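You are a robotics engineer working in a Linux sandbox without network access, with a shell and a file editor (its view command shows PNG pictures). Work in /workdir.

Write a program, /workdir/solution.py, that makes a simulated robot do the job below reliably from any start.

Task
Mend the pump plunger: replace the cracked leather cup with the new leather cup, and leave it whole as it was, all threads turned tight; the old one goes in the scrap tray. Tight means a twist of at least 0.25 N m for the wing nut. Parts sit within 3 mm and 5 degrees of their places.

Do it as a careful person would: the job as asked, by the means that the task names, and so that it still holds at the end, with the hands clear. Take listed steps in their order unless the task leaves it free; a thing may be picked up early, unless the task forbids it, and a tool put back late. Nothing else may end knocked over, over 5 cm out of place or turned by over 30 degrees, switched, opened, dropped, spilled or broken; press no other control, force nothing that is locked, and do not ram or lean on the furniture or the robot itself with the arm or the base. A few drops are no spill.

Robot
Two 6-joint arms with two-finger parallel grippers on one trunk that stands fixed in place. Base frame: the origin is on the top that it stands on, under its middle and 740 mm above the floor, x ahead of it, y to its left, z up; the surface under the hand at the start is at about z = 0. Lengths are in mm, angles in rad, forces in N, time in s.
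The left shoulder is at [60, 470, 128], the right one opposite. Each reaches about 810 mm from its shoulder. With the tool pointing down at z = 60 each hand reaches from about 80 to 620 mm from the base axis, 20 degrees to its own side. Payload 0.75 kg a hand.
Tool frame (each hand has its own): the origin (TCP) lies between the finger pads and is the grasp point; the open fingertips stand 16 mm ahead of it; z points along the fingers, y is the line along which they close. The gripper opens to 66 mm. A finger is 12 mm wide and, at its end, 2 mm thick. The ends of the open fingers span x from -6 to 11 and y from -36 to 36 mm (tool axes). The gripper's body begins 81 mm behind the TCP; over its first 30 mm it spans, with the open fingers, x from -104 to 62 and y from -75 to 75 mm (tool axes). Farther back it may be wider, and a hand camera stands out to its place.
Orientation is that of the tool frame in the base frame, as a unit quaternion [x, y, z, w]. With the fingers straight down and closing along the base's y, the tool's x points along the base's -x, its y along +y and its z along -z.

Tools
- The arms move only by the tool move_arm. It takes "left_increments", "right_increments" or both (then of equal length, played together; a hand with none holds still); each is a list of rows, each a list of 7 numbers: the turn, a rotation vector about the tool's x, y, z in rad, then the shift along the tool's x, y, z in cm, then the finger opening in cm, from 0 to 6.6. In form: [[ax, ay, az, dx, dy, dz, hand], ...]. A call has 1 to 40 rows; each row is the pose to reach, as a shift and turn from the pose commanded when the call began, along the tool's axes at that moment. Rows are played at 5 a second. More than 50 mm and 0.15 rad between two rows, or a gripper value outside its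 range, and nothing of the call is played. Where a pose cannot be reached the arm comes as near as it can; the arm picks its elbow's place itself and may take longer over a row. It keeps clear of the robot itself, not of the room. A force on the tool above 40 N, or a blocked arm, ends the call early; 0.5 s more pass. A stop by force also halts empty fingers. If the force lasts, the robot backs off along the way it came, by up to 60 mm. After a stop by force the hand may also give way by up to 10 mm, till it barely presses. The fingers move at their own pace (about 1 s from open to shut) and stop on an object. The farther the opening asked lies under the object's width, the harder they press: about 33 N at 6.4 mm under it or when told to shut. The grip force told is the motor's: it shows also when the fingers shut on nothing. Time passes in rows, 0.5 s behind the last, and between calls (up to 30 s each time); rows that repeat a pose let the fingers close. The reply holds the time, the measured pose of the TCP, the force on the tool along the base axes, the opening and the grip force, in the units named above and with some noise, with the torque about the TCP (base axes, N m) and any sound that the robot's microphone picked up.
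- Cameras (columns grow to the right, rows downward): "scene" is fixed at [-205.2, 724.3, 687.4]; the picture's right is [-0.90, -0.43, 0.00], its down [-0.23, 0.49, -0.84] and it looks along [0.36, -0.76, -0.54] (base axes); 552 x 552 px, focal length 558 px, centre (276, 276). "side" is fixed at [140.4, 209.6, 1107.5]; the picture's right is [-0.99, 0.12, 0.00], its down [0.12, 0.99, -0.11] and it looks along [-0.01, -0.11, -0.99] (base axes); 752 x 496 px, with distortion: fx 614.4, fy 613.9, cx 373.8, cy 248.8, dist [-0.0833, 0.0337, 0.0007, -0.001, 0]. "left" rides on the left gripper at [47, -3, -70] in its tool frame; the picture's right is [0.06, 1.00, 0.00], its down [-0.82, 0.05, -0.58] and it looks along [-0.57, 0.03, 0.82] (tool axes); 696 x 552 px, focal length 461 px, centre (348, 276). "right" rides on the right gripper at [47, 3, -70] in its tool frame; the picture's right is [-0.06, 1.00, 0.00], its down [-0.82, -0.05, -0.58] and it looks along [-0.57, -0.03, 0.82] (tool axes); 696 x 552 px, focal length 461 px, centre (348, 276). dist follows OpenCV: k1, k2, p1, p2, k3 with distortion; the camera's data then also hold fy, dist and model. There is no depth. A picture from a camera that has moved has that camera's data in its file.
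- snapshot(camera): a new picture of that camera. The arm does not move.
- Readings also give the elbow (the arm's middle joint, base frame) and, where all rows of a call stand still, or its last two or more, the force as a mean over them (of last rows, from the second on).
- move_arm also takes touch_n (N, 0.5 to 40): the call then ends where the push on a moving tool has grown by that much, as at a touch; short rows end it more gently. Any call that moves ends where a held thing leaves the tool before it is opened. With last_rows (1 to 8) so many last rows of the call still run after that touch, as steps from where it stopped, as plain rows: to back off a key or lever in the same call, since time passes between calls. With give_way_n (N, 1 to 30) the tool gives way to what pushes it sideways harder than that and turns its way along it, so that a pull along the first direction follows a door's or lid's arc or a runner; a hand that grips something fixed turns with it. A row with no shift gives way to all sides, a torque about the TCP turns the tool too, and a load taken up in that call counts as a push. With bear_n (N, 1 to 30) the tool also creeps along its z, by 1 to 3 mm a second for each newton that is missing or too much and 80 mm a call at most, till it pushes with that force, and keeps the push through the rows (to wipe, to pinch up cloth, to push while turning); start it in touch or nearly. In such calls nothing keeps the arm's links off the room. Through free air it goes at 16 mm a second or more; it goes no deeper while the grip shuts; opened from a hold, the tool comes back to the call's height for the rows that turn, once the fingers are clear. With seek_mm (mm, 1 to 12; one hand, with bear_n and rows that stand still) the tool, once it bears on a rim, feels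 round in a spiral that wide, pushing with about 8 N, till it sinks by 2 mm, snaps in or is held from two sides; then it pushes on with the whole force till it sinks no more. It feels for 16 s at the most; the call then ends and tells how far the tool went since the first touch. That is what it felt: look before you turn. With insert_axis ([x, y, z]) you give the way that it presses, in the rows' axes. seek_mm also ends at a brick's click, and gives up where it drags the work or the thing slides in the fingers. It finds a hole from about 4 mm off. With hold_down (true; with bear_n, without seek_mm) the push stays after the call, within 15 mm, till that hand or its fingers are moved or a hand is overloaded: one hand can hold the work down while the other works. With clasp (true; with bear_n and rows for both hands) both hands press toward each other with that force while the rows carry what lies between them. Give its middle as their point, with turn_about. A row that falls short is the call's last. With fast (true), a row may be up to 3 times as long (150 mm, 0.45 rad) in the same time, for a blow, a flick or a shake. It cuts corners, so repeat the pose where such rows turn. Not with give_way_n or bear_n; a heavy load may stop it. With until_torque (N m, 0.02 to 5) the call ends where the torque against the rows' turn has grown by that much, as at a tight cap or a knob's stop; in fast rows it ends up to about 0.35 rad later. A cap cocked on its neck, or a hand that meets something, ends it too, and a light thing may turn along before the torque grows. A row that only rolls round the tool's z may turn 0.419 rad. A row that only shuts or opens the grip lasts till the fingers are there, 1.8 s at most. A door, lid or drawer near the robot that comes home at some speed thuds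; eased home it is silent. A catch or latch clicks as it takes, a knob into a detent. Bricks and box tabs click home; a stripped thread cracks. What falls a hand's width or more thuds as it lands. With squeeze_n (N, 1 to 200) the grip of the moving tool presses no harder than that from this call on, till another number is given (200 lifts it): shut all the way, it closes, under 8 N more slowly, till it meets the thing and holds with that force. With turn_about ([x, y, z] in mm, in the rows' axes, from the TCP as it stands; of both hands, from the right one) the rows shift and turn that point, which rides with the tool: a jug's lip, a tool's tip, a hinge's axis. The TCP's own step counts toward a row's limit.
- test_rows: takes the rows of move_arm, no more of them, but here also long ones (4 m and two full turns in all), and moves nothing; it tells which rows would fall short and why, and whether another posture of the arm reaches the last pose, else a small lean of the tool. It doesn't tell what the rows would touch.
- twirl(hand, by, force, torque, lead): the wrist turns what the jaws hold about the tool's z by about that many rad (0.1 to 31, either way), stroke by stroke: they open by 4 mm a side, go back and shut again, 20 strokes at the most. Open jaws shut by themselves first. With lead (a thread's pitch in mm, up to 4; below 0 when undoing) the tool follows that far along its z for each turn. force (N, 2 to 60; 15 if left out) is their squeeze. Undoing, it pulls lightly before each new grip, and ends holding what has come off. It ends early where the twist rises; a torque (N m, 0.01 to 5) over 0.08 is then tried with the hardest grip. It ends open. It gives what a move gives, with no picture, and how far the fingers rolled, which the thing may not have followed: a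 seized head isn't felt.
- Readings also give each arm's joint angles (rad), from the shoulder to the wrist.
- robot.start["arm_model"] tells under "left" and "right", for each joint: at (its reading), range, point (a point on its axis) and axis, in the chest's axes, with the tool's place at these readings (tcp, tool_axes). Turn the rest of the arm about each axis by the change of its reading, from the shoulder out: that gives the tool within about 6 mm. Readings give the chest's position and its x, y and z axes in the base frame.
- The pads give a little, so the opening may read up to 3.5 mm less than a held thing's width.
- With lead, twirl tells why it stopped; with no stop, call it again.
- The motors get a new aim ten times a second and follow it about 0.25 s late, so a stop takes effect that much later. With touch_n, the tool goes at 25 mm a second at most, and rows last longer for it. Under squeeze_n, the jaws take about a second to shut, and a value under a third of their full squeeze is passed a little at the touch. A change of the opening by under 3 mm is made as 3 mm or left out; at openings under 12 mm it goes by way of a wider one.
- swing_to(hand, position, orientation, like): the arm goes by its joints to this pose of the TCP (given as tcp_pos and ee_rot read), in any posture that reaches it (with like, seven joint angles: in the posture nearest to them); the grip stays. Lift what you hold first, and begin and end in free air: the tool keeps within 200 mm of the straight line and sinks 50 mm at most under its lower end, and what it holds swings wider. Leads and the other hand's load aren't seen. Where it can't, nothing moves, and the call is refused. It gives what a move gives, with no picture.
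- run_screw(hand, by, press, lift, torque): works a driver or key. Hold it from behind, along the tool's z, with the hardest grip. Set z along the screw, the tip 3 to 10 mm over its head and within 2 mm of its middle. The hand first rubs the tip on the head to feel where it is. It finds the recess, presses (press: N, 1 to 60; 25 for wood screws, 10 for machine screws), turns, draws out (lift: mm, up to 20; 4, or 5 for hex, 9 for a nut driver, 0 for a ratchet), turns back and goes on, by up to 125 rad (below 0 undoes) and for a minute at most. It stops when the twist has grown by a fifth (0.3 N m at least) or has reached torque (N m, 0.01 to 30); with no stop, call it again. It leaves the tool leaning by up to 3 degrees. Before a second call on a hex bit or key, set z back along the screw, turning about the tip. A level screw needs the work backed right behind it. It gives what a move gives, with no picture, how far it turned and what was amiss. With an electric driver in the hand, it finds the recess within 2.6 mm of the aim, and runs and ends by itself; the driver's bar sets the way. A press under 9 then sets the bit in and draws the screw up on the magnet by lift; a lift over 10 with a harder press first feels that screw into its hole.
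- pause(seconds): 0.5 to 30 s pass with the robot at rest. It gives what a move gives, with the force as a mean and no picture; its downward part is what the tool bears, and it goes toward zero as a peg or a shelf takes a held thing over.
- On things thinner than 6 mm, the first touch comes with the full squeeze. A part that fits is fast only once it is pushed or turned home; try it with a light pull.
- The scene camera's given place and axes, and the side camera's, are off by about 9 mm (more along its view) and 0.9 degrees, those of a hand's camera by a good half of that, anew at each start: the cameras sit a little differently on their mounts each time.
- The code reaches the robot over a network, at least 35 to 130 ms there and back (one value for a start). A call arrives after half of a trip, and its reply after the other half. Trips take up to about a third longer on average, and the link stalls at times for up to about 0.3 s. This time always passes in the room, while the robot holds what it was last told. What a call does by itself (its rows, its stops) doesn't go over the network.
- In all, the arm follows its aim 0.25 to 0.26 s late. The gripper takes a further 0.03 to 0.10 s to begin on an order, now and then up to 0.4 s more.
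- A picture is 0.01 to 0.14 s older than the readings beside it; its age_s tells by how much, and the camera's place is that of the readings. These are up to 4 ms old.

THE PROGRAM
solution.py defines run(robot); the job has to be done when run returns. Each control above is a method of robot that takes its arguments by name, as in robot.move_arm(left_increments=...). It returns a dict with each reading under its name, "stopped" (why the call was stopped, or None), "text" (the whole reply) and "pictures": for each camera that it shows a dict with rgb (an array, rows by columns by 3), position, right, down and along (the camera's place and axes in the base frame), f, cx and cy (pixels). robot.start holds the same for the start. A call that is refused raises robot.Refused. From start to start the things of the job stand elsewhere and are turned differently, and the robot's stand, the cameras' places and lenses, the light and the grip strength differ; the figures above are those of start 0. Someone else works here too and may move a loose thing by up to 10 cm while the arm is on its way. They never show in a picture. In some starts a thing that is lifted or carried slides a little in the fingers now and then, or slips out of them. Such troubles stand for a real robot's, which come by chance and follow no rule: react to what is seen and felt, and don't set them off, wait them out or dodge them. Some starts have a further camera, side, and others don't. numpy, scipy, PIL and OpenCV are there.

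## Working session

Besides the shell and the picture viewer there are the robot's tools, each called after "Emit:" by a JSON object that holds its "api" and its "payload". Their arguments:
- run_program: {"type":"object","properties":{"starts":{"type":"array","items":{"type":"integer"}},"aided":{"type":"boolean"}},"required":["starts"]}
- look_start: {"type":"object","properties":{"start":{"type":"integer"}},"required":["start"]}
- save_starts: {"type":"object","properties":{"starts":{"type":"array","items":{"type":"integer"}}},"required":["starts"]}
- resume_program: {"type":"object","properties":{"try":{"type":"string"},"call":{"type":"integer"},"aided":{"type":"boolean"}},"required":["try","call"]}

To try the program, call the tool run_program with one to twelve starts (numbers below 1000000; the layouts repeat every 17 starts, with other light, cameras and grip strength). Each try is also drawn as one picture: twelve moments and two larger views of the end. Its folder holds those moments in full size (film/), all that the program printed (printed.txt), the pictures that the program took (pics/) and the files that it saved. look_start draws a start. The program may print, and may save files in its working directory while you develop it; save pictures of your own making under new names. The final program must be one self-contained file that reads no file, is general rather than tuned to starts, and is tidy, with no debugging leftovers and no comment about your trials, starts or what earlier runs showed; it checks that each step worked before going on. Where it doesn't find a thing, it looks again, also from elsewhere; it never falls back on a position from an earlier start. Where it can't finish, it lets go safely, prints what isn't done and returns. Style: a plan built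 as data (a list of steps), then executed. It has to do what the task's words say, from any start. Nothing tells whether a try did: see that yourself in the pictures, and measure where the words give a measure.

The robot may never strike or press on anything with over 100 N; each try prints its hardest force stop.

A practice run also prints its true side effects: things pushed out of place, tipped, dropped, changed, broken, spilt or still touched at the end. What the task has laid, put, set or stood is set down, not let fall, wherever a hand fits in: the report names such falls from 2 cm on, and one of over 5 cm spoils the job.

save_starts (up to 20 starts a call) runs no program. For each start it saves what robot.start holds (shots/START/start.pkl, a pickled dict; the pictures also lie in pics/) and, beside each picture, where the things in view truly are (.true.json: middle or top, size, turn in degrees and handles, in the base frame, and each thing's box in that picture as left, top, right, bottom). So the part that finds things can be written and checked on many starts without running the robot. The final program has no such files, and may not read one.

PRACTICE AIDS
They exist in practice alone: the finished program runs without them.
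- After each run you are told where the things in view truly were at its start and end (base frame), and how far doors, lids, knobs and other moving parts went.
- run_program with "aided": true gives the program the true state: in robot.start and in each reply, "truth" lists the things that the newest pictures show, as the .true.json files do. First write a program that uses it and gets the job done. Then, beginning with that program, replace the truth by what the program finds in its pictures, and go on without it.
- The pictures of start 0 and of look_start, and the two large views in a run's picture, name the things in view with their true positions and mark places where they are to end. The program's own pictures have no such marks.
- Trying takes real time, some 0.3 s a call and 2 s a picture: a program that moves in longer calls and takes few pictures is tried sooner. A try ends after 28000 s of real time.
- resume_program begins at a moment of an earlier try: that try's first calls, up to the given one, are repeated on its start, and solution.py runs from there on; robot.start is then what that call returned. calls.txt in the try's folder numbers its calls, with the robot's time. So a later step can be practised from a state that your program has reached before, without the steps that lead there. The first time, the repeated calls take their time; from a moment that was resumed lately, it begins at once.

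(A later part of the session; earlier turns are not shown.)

```bash
cd /workdir && cat src/d_arm.py src/e_space.py
```

```text
# ---------------------------------------------------------------- an arm

JOINTS = [0, 1, 3, 4, 5, 6]
# Spread of an arm's unknown errors: joint offsets, sag of shoulder and elbow
# per N m, turn and shift of the camera's mount, shift of the whole arm.
ERROR_SPREAD = np.r_[np.array([1, 1, 1, 2.5, 2.5, 2.5, 0.12, 0.12, 0.35, 0.35, 0.35]) * DEG, 4, 4, 4, 1, 1, 1]
FRICTION = np.array([0.15, 0.65, 0.45, 0.25, 0.25, 0.1]) * DEG
# Balls (x, y, z, radius) in the tool frame that cover the open hand.
HAND = np.array([(2, side * y, z, radius) for side in (-1, 1)
                 for y, z, radius in ((35, 9, 8), (42, -10, 12), (47, -42, 17), (42, -112, 42))]
                + [(-70, 0, -112, 42), (47, 0, -88, 24), (0, 0, -180, 45)], float)
FULL_STRETCH = 0.985
MOST_ROLL = 2.85
LEAN_RANGE = (-0.65, 0.82)    # in which the hand's body stays off the table
OPEN = 66.0
FINGERTIPS = [(np.array([(x, y, 16.0) for x in (-6, 9) for y in (-35, 35)]), None)]


class Arm:
    """One arm. Its poses are true ones: readings corrected by what its camera has seen."""

    def __init__(self, robot, side):
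        self.robot, self.side = robot, side
        start = robot.start
        model = start["arm_model"][side]
        chest = np.array(start["chest position"], float)
        self.zero = np.array(model["at"])[JOINTS]
        self.limits = np.array(model["range"])[JOINTS]
        self.points = np.array(model["point"])[JOINTS] + chest
        self.axes = np.array(model["axis"])[JOINTS]
        self.axes /= np.linalg.norm(self.axes, axis=1)[:, None]
        self.tool = Rotation.from_matrix(np.transpose(model["tool_axes"])).as_matrix(), model["tcp"] + chest
        self.shoulder = self.points[1]
        self.upper, self.fore, self.hand = np.linalg.norm(np.diff([*self.points[[1, 2, 4]], self.tool[1]], axis=0), axis=1)
        self.inward = -np.sign(self.shoulder[1])
        self.sense = -np.sign(self.axes[5] @ self.tool[0][:, 2])
        self.errors = np.zeros(len(ERROR_SPREAD))
        sign = 1 if side == "left" else -1
        axes = [[0.06 * sign, 0.9982, 0], [-0.8167, 0.0492 * sign, -0.575], [-0.574, 0.0345 * sign, 0.8182]]
        self.mount = Rotation.from_matrix(np.transpose(axes)).as_matrix(), np.array([47.2, -2.87 * sign, -70.2])
        self.read(start)
        self.aim = self.q.copy()
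        self.grip = OPEN
        self.lag = np.column_stack([np.zeros(6), FRICTION])
        self.lag_doubt = np.array([np.diag([0.4 * DEG, 0.4 * f]) ** 2 for f in FRICTION])
        self.camera_offsets = []
        self.sightings = []
        self.finger_edges = []
        self.held = self.hold = self.width = self.lost = None
        self.astray = False

    # -- kinematics

    def chain(self, q):
        R, shift, points, axes = np.eye(3), np.zeros(3), [], []
        for axis, point, angle in zip(self.axes, self.points, q - self.zero):
            points.append(R @ point + shift)
            axes.append(R @ axis)
            step = turn(axis * angle)
            shift = R @ (point - step @ point) + shift
            R = R @ step
        return R @ self.tool[0], R @ self.tool[1] + shift, np.array(points), np.array(axes)

    def jacobian(self, q):
        R, p, points, axes = self.chain(q)
        return R, p, np.vstack([axes.T, np.cross(axes, p - points).T])

    def joints_for(self, R, p, q):
        """Joint angles near q that give this pose by the arm's own model, or None."""
        q = q.copy()
        for _ in range(40):
            R_now, p_now, J = self.jacobian(q)
            step = np.linalg.lstsq(J, np.r_[turn_of(R @ R_now.T), p - p_now], rcond=None)[0]
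            q += step * min(1, 0.3 / max(abs(step).max(), 1e-9))
            if abs(step).max() < 1e-6:
                return q
        return None

    def bent(self, q, errors):
        """How far each joint truly stands from its reading."""
        _, _, points, axes = self.chain(q)
        levers = [np.cross(points[4] - points[j], -UP) @ axes[j] for j in (1, 2)]
        loads = np.array(levers) * [0.015, 0.014] - [6.0, 4.3] * np.sign(levers)
        return errors[:6] + np.r_[0, errors[6:8] * loads, 0, 0, 0]

    def tool_pose(self, q, errors):
        R, p = self.chain(q + self.bent(q, errors))[:2]
        return R, p + errors[14:17]

    def camera_mount(self, errors):
        return turn(errors[8:11]) @ self.mount[0], self.mount[1] + errors[11:14]

    def camera_pose(self, q, errors):
        R, p = self.tool_pose(q, errors)
        R_mount, p_mount = self.camera_mount(errors)
        return R @ R_mount, p + R @ p_mount

    def readings_for(self, R, p, near):
        """The joint readings at which the tool truly has this pose, or None."""
        q = self.joints_for(R, p - self.errors[14:17], near)
        if q is None:
            return None
        q = q - self.bent(q, self.errors)
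        return q if np.all((q > self.limits[:, 0] - 0.03) & (q < self.limits[:, 1] + 0.03)) else None

    def stretch(self, p):
        """The share of its length that the arm needs to stand upright at p."""
        return np.linalg.norm(p + UP * self.hand - self.shoulder) / (self.upper + self.fore)

    def strain(self, p):
        """About how many mm a place lies beyond the ring in which the arm moves at ease."""
        return max(600 * (self.stretch(p) - FULL_STRETCH), 200 - apart(p, self.shoulder), 0)

    def roll(self, yaw, p):
        """The wrist's roll; it is zero with the camera toward the shoulder."""
        return wrap(yaw - bearing(self.shoulder - p))

    def yaw_for(self, roll, p):
        return bearing(self.shoulder - p) + roll

    def orientation(self, yaw, p, lean=0.0):
        """The tool's axes in a pose; beyond its lean, the hand points outward as far as the reach demands."""
        out = p - self.shoulder
        span, longest = np.linalg.norm(out), FULL_STRETCH * (self.upper + self.fore)
        outward = np.arcsin(out[2] / span) + np.arcsin(np.clip(
            (span ** 2 + self.hand ** 2 - longest ** 2) / (2 * self.hand * span), -1, 1))
        down = np.column_stack([heading(yaw), heading(yaw - np.pi / 2), -UP])
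        return turn(heading(bearing(out) - np.pi / 2) * max(outward, 0)) @ down @ turn([0, -lean, 0])

    def grasp(self, yaw, lean, point, floor):
        """The pose that has a point between the pads and the fingertips at this height."""
        R = self.orientation(yaw, at_height(point, floor + 16), lean)
        return Pose(yaw, point + R[:, 2] * (floor + lowest(FINGERTIPS, R) - point[2]) / R[2, 2], lean)

    def landing(self, yaw, place, share=1.0):
        """The pose that sets the held part down at a place, with this share of the lean that would right it."""
        axis = self.hold.R[:, 2]
        lean = share * np.clip(np.arctan2(-axis[0], -axis[2]), *LEAN_RANGE)
        R = self.orientation(yaw, place + UP * 16, lean)
        p = place - R @ self.hold.p + UP * lowest(KINDS[self.held].shape, R @ self.hold.R)
        return Pose(yaw, at_height(p, max(p[2], place[2] + lowest(FINGERTIPS, R))), lean)

    def body(self, yaw, p, lean=0.0):
        """Balls that cover the hand, the forearm and the upper arm's outer half."""
        R = self.orientation(yaw, p, lean)
        wrist = p - self.hand * R[:, 2]
        span = np.linalg.norm(wrist - self.shoulder)
        way = (wrist - self.shoulder) / span
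        along = (self.upper ** 2 - self.fore ** 2 + span ** 2) / (2 * span)
        across = (UP - way * way[2]) / np.hypot(*way[:2])
        elbow = self.shoulder + way * along + across * np.sqrt(max(self.upper ** 2 - along ** 2, 0))
        links = np.vstack([np.linspace(wrist, elbow, 6), np.linspace(elbow, self.shoulder, 6)[1:3]])
        return np.vstack([np.c_[HAND[:, :3] @ R.T + p, HAND[:, 3]], np.c_[links, np.full(len(links), 42)]])

    @property
    def frame(self):
        return self.tool_pose(self.q, self.errors)

    @property
    def position(self):
        return self.frame[1]

    @property
    def yaw(self):
        return bearing(self.frame[0][:, 1]) + np.pi / 2

    @property
    def pose(self):
        R, p = self.frame
        return Pose(self.yaw, p, -turn_of(self.orientation(self.yaw, p).T @ R)[1])

    @property
    def askew(self):
        """Whether the held part's axis is out of line with the fingers."""
        return self.hold.tilt < np.pi - 5 * DEG

    @property
    def calibrated(self):
        return len(self.sightings) >= 3 and bool(self.finger_edges)

    # -- readings

    def read(self, reply):
        self.reply = reply
        self.opening = reply[self.side + "_opening"]
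        self.squeeze = reply[self.side + "_grasp_force"]
        self.force = np.array(reply[self.side + "_ft_force"], float)
        self.moment = np.array(reply[self.side + "_moment"], float)
        self.read_pose = (Rotation.from_quat(reply[self.side + "_ee_rot"]).as_matrix(),
                          np.array(reply[self.side + "_tcp_pos"], float))
        q = np.array(reply[self.side + "_joint angles"])[JOINTS]
        R, p, J = self.jacobian(q)
        noise = np.array([6e-4] * 3 + [0.08] * 3 + [6e-4] * 6)
        gaps = np.r_[turn_of(self.read_pose[0] @ R.T), self.read_pose[1] - p, np.zeros(6)]
        self.q = q + np.linalg.lstsq(np.vstack([J, np.eye(6)]) / noise[:, None], gaps / noise, rcond=None)[0]

    def look(self):
        """A picture from the hand; it also shows anew how the held part sits in the fingers."""
        view = View(self.robot.snapshot(camera=self.side)["pictures"][self.side])
        R = view.pose[0] @ self.mount[0].T
        p = view.pose[1] - R @ self.mount[1]
        self.camera_offsets.append(p - self.read_pose[1])
        q = self.joints_for(R, p - np.median(self.camera_offsets, 0), self.q)
        self.q = view.q = self.q if q is None else q
        if not self.finger_edges and self.opening > 50:
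            self.sight_fingers(view)
        view.pose = self.camera_mount(self.errors)
        for corners in fingers(self.opening):
            root, tip, heel, back = view.project(corners)
            side = 0 if root[0] < tip[0] else view.size[0]
            view.hide([(side, min(root[1], 290)), root, tip, heel, heel + 3 * (back - heel), (side, 2000)])
        if self.held:
            self.sight_hold(view)
        view.pose = self.camera_pose(view.q, self.errors)
        return view

    def sight_hold(self, view):
        shape = squeezed(self.held, self.opening)
        guesses = [self.hold._replace(p=self.hold.p + [x, 0, z]) for x in range(-6, 7) for z in (-3, 0, 3, 6)]
        fit = view.match(shape, guesses, [2, 0.3, 2, 0.01, 0.1, 0.1 * (self.held == NUT)], 1.2, 6)
        self.hold = fit if fit.share > 0.55 else self.hold._replace(share=0.0)
        for points, _ in placed(shape, self.hold.R, self.hold.p):
            view.hide(cv2.convexHull(view.project(points).astype(np.float32)))

    # -- calibration

    def sight_fingers(self, view):
        """Find where the camera sits on the hand from the fingers' outline."""
        points, ways = [], []
        for corners, side in zip(fingers(self.opening), (-1, 1)):
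            for a, b, first, last, count in ((1, 0, 0.05, 0.5, 25), (1, 2, 0.2, 0.8, 8), (2, 3, 0.05, 0.8, 25)):
                points += [corners[a] + (corners[b] - corners[a]) * t for t in np.linspace(first, last, count)]
                ways += [(corners[b] - corners[a]) * side * (1 if b == 0 else -1)] * count
        points, ways = np.array(points), np.array(ways)

        def outline(mount):
            pixels = view.lens.project(mount, points)
            along = view.lens.project(mount, points + 0.01 * ways) - pixels
            return pixels, along[:, ::-1] * [1, -1] / np.linalg.norm(along, axis=1)[:, None]

        signal = cv2.GaussianBlur(view.signals["finger"], (0, 0), 2)
        pixels, normals = outline(self.mount)
        shifts = np.mgrid[-14:14.1:1, -14:14.1:1, -22:22.1:2].reshape(3, -1).T @ self.mount[0].T
        pixels = view.lens.project(self.mount, points[::3] - shifts[:, None])
        inside, outside = (view.sample(signal, pixels + width * normals[::3], np.nan) for width in (-6, 6))
        errors = self.errors.copy()
        errors[11:14] = shifts[np.nansum(np.clip(inside - outside, -0.5, 0.5), 1).argmax()]
        for reach in (12, 6, 3):
            pixels, normals = outline(self.camera_mount(errors))
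            pixels, good = view.nearest_edge("finger", pixels, normals, reach)
            good &= view.shows(pixels)
            edges = Edges(points[good], pixels[good], normals[good], None, len(points))
            errors = robust_fit(lambda e: (edges.gaps(view.lens, self.camera_mount(e)), edges.weights),
                                errors, ERROR_SPREAD, np.zeros(len(errors)), reach / 4)
        if np.sum(abs(edges.gaps(view.lens, self.camera_mount(errors))) < 1) > 0.78 * len(points):
            self.finger_edges.append((view.lens, edges))
            self.errors[8:14] = errors[8:14]

    def calibrate(self, vise, settled):
        """Fit the arm's errors to all sightings of the vise; returns the vise's pose, refined unless settled."""
        count = len(self.errors)

        def residuals(x):
            errors, R, p = x[:count], turn(UP * x[-1]), np.r_[x[count:-1], 0]
            parts = [(edges.gaps(lens, self.camera_mount(errors)), edges.weights) for lens, edges in self.finger_edges]
            parts += [(edges.gaps(lens, self.camera_pose(q, errors), edges.points @ R.T + p), edges.weights)
                      for lens, q, edges in self.sightings]
            return tuple(map(np.concatenate, zip(*parts)))

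        x = np.r_[self.errors, vise.p[:2], vise.yaw]
        spread = np.r_[ERROR_SPREAD, np.array([40, 40, 0.3]) * (1e-4 if settled else 1)]
        centre = np.r_[np.zeros(count), x[count:]]
        for scale in (30, 5, 1):
            x = robust_fit(residuals, x, spread, centre, scale, 2)
        self.errors = x[:count]
        return vise if settled else upright(np.r_[x[count:-1], 0], x[-1])

    # -- motion

    def increments(self, rows):
        return {self.side + "_increments": [[float(value) for value in (*row, self.grip / 10)] for row in rows]}

    def rows_to(self, aims):
        R0, p0 = self.chain(self.aim)[:2]
        return [(*turn_of(R0.T @ R), *(R0.T @ (p - p0) / 10)) for R, p, _, _ in map(self.chain, aims)]

    def send(self, rows, **options):
        reply = self.robot.move_arm(**self.increments(rows), **options)
        self.read(reply)
        if reply["stopped"] or "bear_n" in options:
            self.aim = self.q.copy()
            self.lag_doubt[:, 0, 0] += (0.6 * DEG) ** 2
        if self.held and (self.opening < self.width - 6 or "left the tool" in (reply["stopped"] or "")):
            self.lost, self.held = self.held, None
            raise Trouble("the %s left the fingers" % self.lost)
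        if "short by" in reply["text"]:
            self.aim, self.astray = self.q + self.lag[:, 0], True
            raise Trouble("the %s arm fell short of its aim" % self.side)
        return reply["stopped"]

    def swing_to_aim(self):
        """After falling short, make the commanded pose a known one again."""
        R, p = self.chain(self.aim)[:2]
        self.astray = False
        self.read(self.robot.swing_to(hand=self.side, position=p.tolist(), like=np.insert(self.aim, 2, 0).tolist(),
                                      orientation=Rotation.from_matrix(R).as_quat().tolist()))

    def play(self, aims, **options):
        """One call through these commanded joint angles; returns why it was stopped, if it was."""
        rows, self.aim = self.rows_to(aims), np.array(aims[-1])
        return self.send(rows, **options)

    def spin(self, angle, step=0.4, **options):
        """Turn the wrist alone, anticlockwise as seen from above."""
        self.aim = self.aim + np.eye(6)[5] * self.sense * angle
        turns = np.linspace(0, -angle, int(np.ceil(abs(angle) / step)) + 1)[1:]
        return self.send([(0, 0, part, 0, 0, 0) for part in turns], **options)

    def shut(self, force):
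        self.grip = 0.0
        self.play([self.aim], squeeze_n=force)

    def open(self):
        self.grip, self.held = OPEN, None
        self.play([self.aim])

    def poses(self, waypoints, step):
        """Poses along straight lines through these, the wrist rolling evenly."""
        poses = [self.pose]
        for goal in waypoints:
            ends = [np.r_[self.roll(yaw, p), lean, p] for yaw, p, lean in (poses[-1], goal)]
            change = ends[1] - ends[0]
            count = int(np.ceil(max(1, np.linalg.norm(change[2:]) / step, np.linalg.norm(change[:2]) / 0.13)))
            poses += [Pose(self.yaw_for(x[0], x[2:]), x[2:], x[1]) for x in np.linspace(*ends, count + 1)[1:]]
        return poses[1:]

    def path(self, waypoints, step):
        """The joint readings along the way through these poses, or None if it leaves the arm's reach."""
        path = [self.q]
        for pose in self.poses(waypoints, step):
            path.append(self.readings_for(self.orientation(*pose), pose.p, path[-1]))
            if path[-1] is None:
                return None
        return path[1:]

    def can_follow(self, waypoints):
        """Whether the robot, asked beforehand, finds the way through these poses in reach."""
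        path = self.path(waypoints, 40)
        if path is None:
            return False
        aims = np.array(path[::-1][::len(path) // 40 + 1][::-1]) + self.lag[:, 0]
        return "short by" not in self.robot.test_rows(**self.increments(self.rows_to(aims)))["text"]

    def move(self, *waypoints, step=30.0, rest=1, free=True):
        """Go through these poses, each joint led by the lag that its friction gives it."""
        path = self.path(waypoints, step)
        if path is None:
            raise Trouble("the %s arm cannot reach %s" % (self.side, np.round(waypoints[-1].p)))
        aims, start, before, way = [self.aim], self.q, self.q, np.zeros(6)
        for q in path:
            moving = abs(q - before) > 0.06 * DEG
            way = np.where(moving, np.sign(q - before), way)
            before = np.where(moving, q, before)
            lead, wanted = self.aim - self.q, self.lag[:, 0] + way * self.lag[:, 1]
            stuck = free & (len(path) == 1) & (way * (lead - wanted) > 0)
            aims += self.rows_between(aims[-1], q + np.where(stuck, lead, wanted))
        aims += [aims[-1]] * rest
        for first in range(1, len(aims), 40):
            stopped = self.play(aims[first:first + 40])
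            if stopped:
                raise Trouble("the %s arm met something (%s)" % (self.side, stopped))
        if free:
            self.learn_lag(np.where(abs(self.q - start) > 0.15 * DEG, way, 0))

    def rows_between(self, first, last):
        (R0, p0), (R1, p1) = self.chain(first)[:2], self.chain(last)[:2]
        count = max(1, np.linalg.norm(turn_of(R0.T @ R1)) / 0.143, np.linalg.norm(p1 - p0) / 45)
        return list(np.linspace(first, last, int(np.ceil(count)) + 1)[1:])

    def learn_lag(self, way):
        """Per joint, filter the steady lag and the friction's share of it."""
        for j in np.flatnonzero(way):
            h = np.array([1, way[j]])
            doubt = self.lag_doubt[j] + np.diag([0.06 * DEG, 0.01 * DEG]) ** 2
            gain = doubt @ h / (h @ doubt @ h + (0.15 * DEG) ** 2)
            self.lag[j] += gain * (self.aim[j] - self.q[j] - h @ self.lag[j])
            self.lag[j, 1] = np.clip(self.lag[j, 1], 0.3 * FRICTION[j], 3 * FRICTION[j])
            self.lag_doubt[j] = doubt - np.outer(gain, h @ doubt)

    def settle(self, pose, level=0.6, height=1.5, tries=6):
        """Correct the resting pose till it is this near."""
        for _ in range(tries):
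            if apart(self.position, pose.p) > level or abs(self.position[2] - pose.p[2]) > height:
                self.move(pose, rest=0)


# ---------------------------------------------------------------- the room for the arms

GRIP_HEIGHT = 18.5    # of the TCP over a part's underside; the fingertips end just above that
HOVER = 62.0          # of the TCP over the table, to look at a part before gripping it
OVER_ROD = 212.0      # of the TCP, with a held part clear of the stud
HIGH = 325.0          # of the TCP, clear of all that stands on the table
ROLLS = np.arange(-165, 166, 15) * DEG


class Prism(namedtuple("Prism", "p yaw half radius top")):
    """An upright obstacle over a rectangle with round corners."""

    def gaps(self, points):
        local = abs((points[..., :2] - self.p[:2]) @ turn(UP * self.yaw)[:2, :2]) - self.half
        side = np.linalg.norm(np.maximum(local, 0), axis=-1) - self.radius
        above = points[..., 2] - self.top
        return np.where((side > 0) & (above > 0), np.hypot(side, above), np.maximum(side, above))


def post(p, radius, top):
    return Prism(p, 0.0, (0, 0), radius, top)


def vise_prisms(vise):
    bounds = [(points.min(0), points.max(0)) for points, _ in VISE]
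    return [Prism(vise.p + vise.R @ (low + high) / 2, vise.yaw, (high - low)[:2] / 2, 2, high[2] + 2) for low, high in bounds]


def tray_prisms(tray):
    walls = [Prism(tray.p + tray.R[:, i] * side * (72, 57)[i], tray.yaw, (72 * i, 57 * (1 - i)), 4, 28)
             for i in (0, 1) for side in (-1, 1)]
    return [Prism(tray.p, tray.yaw, (72, 57), 0, -100), *walls]


class Space:
    """Known things as prisms, and all else on the table as cells that no picture has shown empty."""

    CELL = 10.0
    CORNER = np.array([-500.0, -800.0, 0.0])
    SIZE = (131, 161, 29)

    def __init__(self, arms):
        self.floor = self.CORNER + self.CELL * np.dstack([*np.indices(self.SIZE[:2]), np.zeros(self.SIZE[:2])])
        self.empty = np.zeros(self.SIZE, bool)
        self.known = np.zeros(self.SIZE[:2], bool)
        self.arms = arms
        self.things = {}
        self.shunned = []
        self.distance = None
        self.put("mast", post(np.zeros(3), 55, 80), post(np.zeros(3), 28, 1000))
        for arm in arms:
            self.put(arm.side + " base", post(arm.shoulder, 110, 20), post(arm.shoulder, 92, 170))
            outside = arm.shoulder - [0, arm.inward * 1130, 0]
            self.things["the unseen room on the " + arm.side] = [Prism(outside, 0.0, (2000, 0), 1000, 2000)]

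    def put(self, name, *prisms):
        """Note a thing that has stood on the table all along, and so explains the cells there."""
        self.things[name] = prisms
        for prism in prisms:
            self.known |= prism.gaps(self.floor - UP * 1000) < 25
        self.distance = None

    def carve(self, view):
        """Cells through which the picture shows the table are empty."""
        index = np.nonzero(~self.empty)
        points = self.CORNER + self.CELL * np.transpose(index)
        pixels = view.project(points)
        wood = cv2.erode(view.colours["wood"] * (view.hidden == 0), np.ones((5, 5), np.uint8))
        self.empty[index] = ((points - view.pose[1]) @ view.pose[0][:, 2] > 30) & (view.sample(wood, pixels) > 0.5)
        self.distance = None

    def bare(self):
        """The table's top, where a picture has shown it free."""
        labels = ndimage.label(ndimage.binary_opening(self.empty[..., 0], np.ones((3, 3))))[0]
        return (labels > 0) & np.isin(labels, labels[self.known])

    def unknown(self):
        """Cells over the table that may belong to something else; what has a small foot is taken to be low."""
        bare, table = self.bare(), np.zeros(self.SIZE[:2], np.uint8)
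        if bare.any():
            cv2.fillConvexPoly(table, cv2.convexHull(np.argwhere(bare.T).astype(np.int32)), 1)
        feet = ndimage.label(ndimage.binary_opening((table > 0) & ~self.empty[..., 0] & ~self.known, np.ones((3, 3))))[0]
        tallest = (feet > 0) * (4 + 1.2 * np.sqrt(np.bincount(feet.ravel())[feet]))
        return (np.arange(self.SIZE[2]) < tallest[..., None]) & ~self.empty

    def prisms(self, ignore):
        arms = [Prism((arm.shoulder + arm.position) / 2, bearing(arm.position - arm.shoulder),
                      (apart(arm.shoulder, arm.position) / 2, 0), 70, 700) for arm in self.arms if arm not in ignore]
        return arms + [prism for name, prisms in self.things.items() if name not in ignore for prism in prisms]

    def gaps(self, balls, ignore=()):
        """How far each ball (x, y, z, radius) is from the nearest obstacle."""
        if self.distance is None:
            solid = self.unknown()
            self.distance = ndimage.distance_transform_edt(~solid) if solid.any() else np.full(self.SIZE, 99.0)
        index = np.moveaxis((balls[..., :3] - self.CORNER) / self.CELL, -1, 0)
        level = ndimage.map_coordinates(self.distance, index, order=1, mode="nearest")
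        gaps = self.CELL * np.hypot(level, np.maximum(index[2] - self.SIZE[2] + 1, 0))
        return np.min([gaps] + [prism.gaps(balls) for prism in self.prisms(ignore)], 0) - balls[..., 3]

    def occupied(self, p):
        """Whether the vise or the robot stands on this place."""
        return any(prism.gaps(at_height(p, 0)) < 0 for name, prisms in self.things.items()
                   if name == "vise" or name.endswith(("mast", "base")) for prism in prisms[:1])

    def clearances(self, arm, poses, ignore=()):
        """For each pose, how far the hand and how far the links behind it keep from everything."""
        gaps = self.gaps(np.array([arm.body(*pose) for pose in poses]), (arm, *ignore))
        return np.column_stack([gaps[:, :len(HAND)].min(1), gaps[:, len(HAND):].min(1)])

    def rank(self, arm, place, poses, costs=0.0):
        """These poses for working at one place, each with its clearance: roomy ones with little roll first."""
        here = [name for name, prisms in self.things.items()
                if name in ("rod", *KINDS) and prisms[0].gaps(at_height(place, 0)) <= 0]
        gaps = self.clearances(arm, poses, here + self.arms)
        rolls = np.array([abs(arm.roll(pose.yaw, pose.p)) for pose in poses])
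        slants = np.array([abs(arm.orientation(*pose)[2, 1]) for pose in poses])
        room = np.minimum(gaps[:, 0], 30) + 10 * np.minimum(gaps.min(1), 0)
        order = np.argsort(costs - room + 3 * rolls + 200 * slants + 1e4 * (rolls > MOST_ROLL))
        return [(poses[i], gaps[i].min()) for i in order]

    def best_pose(self, arm, p):
        """(pose, clearance) of an upright hand at p."""
        return self.rank(arm, p, [Pose(arm.yaw_for(roll, p), p) for roll in ROLLS])[0]

    def route(self, arm, goal, *onward):
        """Waypoints of the shortest clear way up, across and down to the goal, if the arm can take it and go on."""
        start = arm.pose
        roll = (arm.roll(start.yaw, start.p) + arm.roll(goal.yaw, goal.p)) / 2
        across = heading(bearing(goal.p - start.p) + np.pi / 2)
        routes = []
        for level in sorted({max(start.p[2], goal.p[2], z) for z in (130 * (apart(start.p, goal.p) > 40), 220, 325)}):
            for aside in (0, 80, -80, 170, -170):
                middle = at_height((start.p + goal.p) / 2 + aside * across, level)
                first, last = (Pose(yaw, at_height(p, level), lean * (level < p[2] + 50)) for yaw, p, lean in (start, goal))
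                waypoints = [first, Pose(arm.yaw_for(roll, middle), middle, (first.lean + last.lean) / 2), last, goal]
                poses = [start] + arm.poses(waypoints, 25)
                gaps = self.clearances(arm, poses)
                steps = np.linalg.norm(np.diff([pose.p for pose in poses], axis=0), axis=1)
                gone = np.r_[0, np.cumsum(steps)][:, None]
                wanted = np.minimum(30, np.minimum(gaps[0] + gone / 3, gaps[-1] + (gone[-1] - gone) / 3))
                strain = max(arm.strain(pose.p) for pose in poses)
                routes.append((steps.sum() + 40 * (wanted - gaps).max(0).sum() + 5 * strain, waypoints))
        routes.sort(key=lambda route: route[0])
        good = [waypoints for cost, waypoints in routes[:6] if cost < routes[0][0] + 600]
        return next((waypoints for waypoints in good if arm.can_follow([*waypoints, *onward])), None)

    def lookout(self, arm, near):
        """A place high over the table, near a point, where the hand has room to turn all round."""
        places = self.floor[::4, ::4].reshape(-1, 3) + UP * HIGH
        room = self.gaps(np.c_[places + UP * 112, np.full(len(places), 115)], self.arms)
        costs = [apart(p, near) + 5 * arm.strain(p) for p in places] - 10 * np.minimum(room, 30)
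        return places[costs.argmin()]

    def parking(self, arms, near):
        """A bare place near a point, with room for the hand of each of these arms."""
        room = ndimage.distance_transform_edt(self.bare() | self.known & ~self.unknown()[..., 0]) * self.CELL
        room = np.min([room] + [prism.gaps(self.floor) for prism in self.prisms(arms)], 0)
        cost = np.linalg.norm(self.floor - at_height(near, 0), axis=2) - 3 * np.minimum(room, 80)
        for arm in arms:
            reach = np.linalg.norm(self.floor - at_height(arm.shoulder, 0), axis=2)
            cost += 4 * np.maximum(reach - 480, 0) + 4 * np.maximum(230 - reach, 0) + 1e4 * (reach > 580)
        for place in self.shunned:
            cost += 1e4 * (np.linalg.norm(self.floor - place, axis=2) < 60)
        cost += 1e4 * ((room < 45) | ~ndimage.binary_erosion(self.bare(), iterations=3))
        while cost.min() < 5e3:
            place = self.floor[np.unravel_index(cost.argmin(), cost.shape)]
            if all(self.best_pose(arm, place + UP * GRIP_HEIGHT)[1] > 15 for arm in arms):
                return place
            cost += 1e4 * (np.linalg.norm(self.floor - place, axis=2) < 25)
        raise Trouble("no free place on the table")
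```

```bash
cd /workdir && sed -n 1,330p src/f_job.py
```

```text
# ---------------------------------------------------------------- the job

HUB_FLAT = 22.5 * DEG
TIGHT = 0.45          # N m beyond the wrist's friction: the 0.25 asked for, with a margin
TIGHT_ENOUGH = 0.35
MIDDLE = np.array([200.0, 0.0, 0.0])
LOOKOUTS = [MIDDLE + [x, side * y, 0] for x, y in ((60, 120), (60, 330), (-200, 220)) for side in (1, -1)]


def lies_in(tray, p, margin):
    return np.all(abs((p - tray.p) @ tray.R)[:2] < np.array([72, 57]) - margin)


class Job:
    def __init__(self, robot):
        self.robot = robot
        self.arms = [Arm(robot, "left"), Arm(robot, "right")]
        self.space = Space(self.arms)
        self.vise = None
        self.false_vises = []
        self.stack = [OLD_CUP, PLATE, COLLAR, NUT]
        self.places = {}
        self.last_seen = {}
        self.doubts = []
        self.failed_grasps = []
        self.camera_poses = {}

    # -- moving about

    def nearest(self, p):
        return min(self.arms, key=lambda arm: apart(arm.shoulder, p))

    def able(self, p):
        """The arms with reach and room to work at p, the one nearer to the vise first."""
        arms = [arm for arm in self.arms if arm.stretch(p) < FULL_STRETCH - 0.005]
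        gaps = {arm: self.space.best_pose(arm, p)[1] for arm in arms or [self.nearest(p)]}
        arms = [arm for arm in gaps if gaps[arm] >= min(0, max(gaps.values()))]
        return sorted(arms, key=lambda arm: apart(arm.shoulder, self.vise.p))

    def travel(self, arm, *goals):
        """Go to the first of these poses to which there is a way."""
        route = next(filter(None, (self.space.route(arm, goal) for goal in goals)), None)
        if route is None:
            raise Trouble("the %s arm has no way to %s" % (arm.side, np.round(goals[0].p)))
        arm.move(*route)

    def hover(self, arm, ranked, height):
        """Go over the first of these poses that has room and is in reach; returns it."""
        for pose in islice((pose for pose, gap in ranked if gap > -12), 25):
            route = self.space.route(arm, pose.at_height(height), pose)
            if route:
                arm.move(*route)
                return pose
        raise Trouble("there is no room for the %s hand at %s" % (arm.side, np.round(ranked[0][0].p)))

    def rise(self, arm):
        over_rod = self.vise and apart(arm.position, self.vise.p) < 60
        height = OVER_ROD if over_rod else HOVER
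        if arm.position[2] < height - 5:
            arm.move(arm.pose.at_height(height), step=8 if arm.held else 20, free=not arm.held)

    def park(self, arm):
        if abs(arm.position[1]) < 285 or arm.position[2] < HIGH - 15:
            home = at_height(arm.shoulder + heading(arm.inward * 45 * DEG) * 240, HIGH)
            self.travel(arm, Pose(arm.yaw_for(0, home), home))

    def make_way(self, arm):
        for other in self.arms:
            if other is not arm:
                self.park(other)
        return arm

    def use(self, arm):
        """Clear the other arm away, and calibrate this one if that is still to do."""
        self.make_way(arm)
        if self.vise and not arm.calibrated:
            self.calibrate(arm)
        return arm

    def face(self, arm, target, roll, height):
        """Bring the camera to look at a point, steeply and from about this side if there is room."""
        poses, costs = [], []
        for slope in (0.55, 0.8, 1.05):
            for aside in np.arange(-3.0, 3.1, 0.2):
                yaw = arm.yaw_for(roll + aside, target)
                p = at_height(target + heading(yaw) * (slope * (height + 70 - target[2]) - 47), height)
                poses.append(Pose(yaw, p))
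                costs.append(10 * abs(aside) + 60 * slope + arm.strain(p) + 1000 * (abs(arm.roll(yaw, p)) > MOST_ROLL))
        room = np.minimum(self.space.clearances(arm, poses), 30).sum(1)
        self.travel(arm, *[poses[i] for i in np.argsort(costs - 3 * room)[:15]])

    # -- finding things

    def fixed_views(self):
        views = {name: View(self.robot.snapshot(camera=name)["pictures"][name])
                 for name in self.robot.start["pictures"] if name not in ("left", "right")}
        for name, view in views.items():
            if name not in self.camera_poses:
                seen = view.find_vise(self.stack, self.vise.p, [self.vise.yaw], 0.015)
                if seen.share > 0.65:
                    view.anchor(seen, self.vise)
                    self.camera_poses[name] = view.pose
            if name in self.camera_poses:
                view.pose = self.camera_poses[name]
                self.space.carve(view)
            for arm in self.arms:
                view.hide_balls(arm.body(*arm.pose) + [0, 0, 0, 20])
        return list(views.values())

    def scan(self, near):
        """Pictures all round from a hand high over the table near a place."""
        arm, views = self.use(self.nearest(near)), []
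        p = self.space.lookout(arm, near)
        for roll in sorted((-2.5, -1.25, 0, 1.25, 2.5), reverse=bool(arm.roll(arm.yaw, arm.position) > 0)):
            self.travel(arm, *[Pose(arm.yaw_for(roll, p), p - UP * drop) for drop in (0, 30, 60)])
            views.append(arm.look())
            if arm.calibrated:
                self.space.carve(views[-1])
        return views

    def guess_vise(self):
        """Poses of the vise as one picture after another suggests them."""
        pictures = sorted(self.robot.start["pictures"].items(), key=lambda item: item[0] in ("left", "right"))
        for view in chain((View(picture) for _, picture in pictures), chain.from_iterable(map(self.scan, LOOKOUTS))):
            for _, place in view.spot_vise(MIDDLE, 700):
                fit = view.find_vise(self.stack, place, np.arange(0, 360, 15) * DEG, 0.05)
                turned = view.find_vise(self.stack, place, [fit.yaw + np.pi], 0.05)
                fit = max(fit, turned, key=view.handle_share)
                if fit.share > 0.65 and view.handle_share(fit) > 0.05:
                    yield upright(at_height(fit.p, 0), fit.yaw)

    def sight_vise(self, arm):
        """Take a picture, and sharpen the arm's calibration by the vise in it."""
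        view, shape = arm.look(), vise_shape(self.stack)
        if len(arm.sightings) < 3:
            fit = view.find_vise(self.stack, self.vise.p, [self.vise.yaw], 0.07)
        else:
            fit = view.match(shape, [self.vise], [3, 3, 3, 0.012, 0.012, 0.012], 4)
        if fit.share > 0.55:
            edges = view.edges(placed(shape, fit.R, fit.p), 2.5)
            edges.points = (edges.points - fit.p) @ fit.R
            arm.sightings = arm.sightings[:5] + arm.sightings[5:][-3:] + [(view.lens, view.q, edges)]
            self.vise = arm.calibrate(self.vise, settled="vise" in self.space.things)
            view.pose = arm.camera_pose(view.q, arm.errors)
        return view

    def calibrate(self, arm):
        """Look at the vise from three sides; returns the pictures."""
        views = []
        for roll in (0, 1.3, -1.3, 0.6, -0.6):
            if not arm.calibrated:
                self.face(arm, self.vise.p + UP * 30, roll, HIGH)
                views.append(self.sight_vise(arm))
        if not arm.calibrated:
            raise Trouble("the %s hand's camera does not find the vise" % arm.side)
        for view in views:
            view.pose = arm.camera_pose(view.q, arm.errors)
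            self.space.carve(view)
        return views

    def level(self, p):
        return TRAY_FLOOR * (TRAY in self.places and lies_in(self.places[TRAY], p, 0))

    def search(self, name, views, near, reach):
        """For each picture, the likely fits of a loose thing; places where it was sought in vain count less."""
        if name == TRAY:
            return [[find_tray(views, near, reach)]]
        taken = [fit.p for other, fit in self.places.items() if other not in (name, TRAY)]
        return [[fit._replace(share=fit.share * 0.8 ** sum(apart(fit.p, p) < 20 for p in self.doubts))
                 for fit in view.find(name, at_height(near, self.level(near)), reach)
                 if not self.space.occupied(fit.p) and all(apart(fit.p, p) > 20 for p in taken)] for view in views]

    def accept(self, name, finds, least):
        """Note the fit that most pictures bear out, if there is one this good."""
        def support(fit):
            return sum(max((other.share for other in fits if apart(fit.p, other.p) < 20), default=0) for fits in finds)

        good = [fit for fit in chain(*finds) if fit.share > least]
        if not good:
            return None
        fit = self.places[name] = max(good, key=lambda fit: fit.share + support(fit) / 4)
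        self.last_seen.setdefault(name, fit.p)
        self.space.things[name] = tray_prisms(fit) if name == TRAY else [post(fit.p, *KINDS[name].bulk)]
        if name in (TRAY, NEW_CUP):
            self.space.put(name, *self.space.things[name])
        return fit

    def spot(self, name, views, near, reach, least=0.26):
        return self.accept(name, self.search(name, views, near, reach), least)

    def forget(self, name, near):
        self.places.pop(name, None)
        self.space.things.pop(name, None)
        self.last_seen[name] = at_height(near, 0)

    def locate(self, name):
        """Where a loose thing is; if that is not known, look from ever more places and settle for ever less."""
        def viewpoints():
            yield self.scan(near)
            yield self.fixed_views()
            yield from map(self.scan, sorted(LOOKOUTS, key=lambda p: apart(p, near)))

        if name in self.places:
            return self.places[name]
        near, finds = self.last_seen.get(name, self.vise.p), []
        for views, least in zip(viewpoints(), (0.47, 0.47, 0.4, 0.35, 0.32, 0.3, 0.3, 0.3)):
            finds += self.search(name, views, MIDDLE, 750)
            if self.accept(name, finds, least):
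                return self.places[name]
        self.doubts.clear()
        raise Trouble("the %s is nowhere to be seen" % name)

    def look_at_rod(self, arm, roll=0.0):
        """A picture from just over the stud; a held part is kept out of the way."""
        yaw = arm.yaw_for(roll, self.vise.p)
        self.travel(arm, Pose(yaw, at_height(self.vise.p + heading(yaw) * (-24 if arm.held else 10), OVER_ROD)))
        return self.sight_vise(arm)

    def match_nut(self, view):
        guesses = [upright(self.vise.p + UP * z, yaw) for z in (151, 155, 159) for yaw in np.arange(0, 180, 12) * DEG]
        return view.match(KINDS[NUT].shape, guesses, [0.5, 0.5, 3, 0, 0, 0.2], 2.5, 5)

    def sight_nut(self, arm):
        """The nut's pose on the stud."""
        for roll in (np.clip(arm.roll(arm.yaw, arm.position), -0.5, 0.5), 1.3, -1.3):
            fit = self.match_nut(self.look_at_rod(arm, roll))
            if fit.share > 0.5:
                return fit
        raise Trouble("no wing nut shows on the stud")

    def shows_on_rod(self, arm, name):
        """Whether the nut's outline shows on the stud, or a flat part's colour over its seat."""
        kind, view = KINDS[name], self.look_at_rod(arm)
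        if name == NUT:
            return self.match_nut(view).share > 0.5
        face = lathe(*[(radius, kind.seat + kind.bulk[1]) for radius in np.linspace(8, kind.bulk[0] - 2, 4)])
        return view.sample(view.colours[kind.colour], view.project(face + self.vise.p)).mean() > 0.4

    # -- handling parts

    def holder(self, name):
        return next((arm for arm in self.arms if arm.held == name), None)

    def reach_down(self, arm, pose, touching=False):
        """Lower the open fingers round something from exactly above, perhaps till they touch the table."""
        arm.move(pose.raised(28))
        arm.settle(pose.raised(28), height=3)
        arm.move(pose, step=8, free=False)
        if arm.position[2] > pose.p[2] + 6:
            raise Trouble("the fingers came down on something")
        if not touching:
            arm.settle(pose, level=0.8, tries=4)

    def grip(self, arm, name, width=None):
        least, most = width or KINDS[name].width
        arm.shut(KINDS[name].squeeze)
        if not least < arm.opening < most:
            raise Trouble("no proper hold on the %s" % name)

    def lift(self, arm, name, place):
        """Raise the gripped part from its place."""
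        R, p = arm.frame
        axes = place.R if name == NUT or place.fallen else turn(UP * arm.yaw)
        arm.held, arm.width = name, arm.opening
        arm.hold = Fit(R.T @ axes, R.T @ (place.p - p) * [1, 0, 1], 1.0)
        self.stack = [other for other in self.stack if other != name]
        self.forget(name, place.p)
        self.doubts, self.failed_grasps = [], []
        self.rise(arm)

    def grasps(self, arm, name, place):
        """Ranked poses to grip a part: a standing one from above, a fallen one leaning so that it can be righted."""
        if place.fallen:
            top, floor = place.R[:, 2], self.level(place.p)
            point = at_height(place.p + top * WING_TIPS, floor + 7.5) if name == NUT else place.p + top * 6
            turns = [np.pi / 2, -np.pi / 2] if name == NUT else ROLLS[::2]
            ways = [(yaw + np.pi * (side < 0), side, lean) for side in (-1, 1) for lean in (0.6, 0.3, 0.0, -0.3)
                    for yaw in (place.yaw + np.array(turns) if place.upside_down else [bearing(top)])]
            poses = [arm.grasp(yaw, side * lean, point, floor - (name == NUT)) for yaw, side, lean in ways]
            costs = [10 * side - 120 * lean for _, side, lean in ways]
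        else:
            flats = [place.yaw + side * HUB_FLAT + half for side in (-1, 1) for half in (0, np.pi)]
            poses = [arm.grasp(yaw, lean, place.p + UP * 7.5, place.p[2] + 2.5) for lean in (0, -0.25, 0.25, -0.5, 0.5)
                     for yaw in (flats if name == NUT else arm.yaw_for(ROLLS, place.p))]
            costs = [(35 + 20 * abs(pose.lean)) * bool(pose.lean) for pose in poses]
        failures = [sum((abs(wrap(pose.yaw - failed.yaw, np.pi)) < 0.5) * (1 + (pose.lean == failed.lean))
                        for failed in self.failed_grasps) for pose in poses]
        return self.space.rank(arm, place.p, poses, costs + 30 * np.array(failures))

    def pick_up(self, name, arms):
        """Take a part from the table, looking again until it lies right under the hand; returns that hand."""
        for _ in range(6):
            place = self.locate(name)
            arm = self.use(min(self.able(at_height(place.p, GRIP_HEIGHT)), key=lambda arm: arm not in arms))
            self.places.pop(name)
            self.doubts.append(place.p)
            chosen = self.hover(arm, self.grasps(arm, name, place), HOVER)
            seen = self.spot(name, [arm.look()], place.p, 120)
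            if seen is None:
                self.space.things.pop(name)
                continue
            over = [pose for pose, gap in self.grasps(arm, name, seen) if gap > -12 and pose.lean == chosen.lean
                    and apart(pose.p, chosen.p) < 12 and abs(wrap(pose.yaw - chosen.yaw)) < 0.2]
            if over and seen.fallen == place.fallen:
                self.failed_grasps.append(over[0])
                self.reach_down(arm, over[0], touching=seen.fallen)
                self.grip(arm, name, WING_SPAN if name == NUT and seen.fallen else None)
                self.lift(arm, name, seen)
                return arm
        raise Trouble("the %s is not where it seemed to be" % name)

    def tip_over(self, arm):
        """Roll a disc that stands on its edge down on to its underside, letting it turn between the fingers."""
        (R, p), pose, kind = arm.frame, arm.pose, KINDS[arm.held]
        top = R @ arm.hold.R[:, 2]
        axis = heading(bearing(top) - np.pi / 2)
        lever = 6 * top + kind.bulk[0] * np.cross(axis, top)
        arm.shut(8)
        arm.move(*[pose._replace(p=p + turn(axis * angle) @ lever - lever - UP * 4)
                   for angle in np.linspace(0, np.arccos(top[2]) - 0.4, 12)], free=False)

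    def set_down(self, arm, place):
        """Put the held part down as upright as the hand can turn it, let go only then, and see it there."""
        name = arm.held
        self.space.shunned.append(place)
        ways = [(yaw, share) for yaw in arm.yaw_for(ROLLS, place) for share in (1.0, 0.5, 0.0)]
        poses = [arm.landing(yaw, place, share) for yaw, share in ways]
        ranked = self.space.rank(arm, place, poses, np.array([150 * (1 - share) for _, share in ways]))
        chosen = self.hover(arm, ranked, place[2] + HOVER)
```

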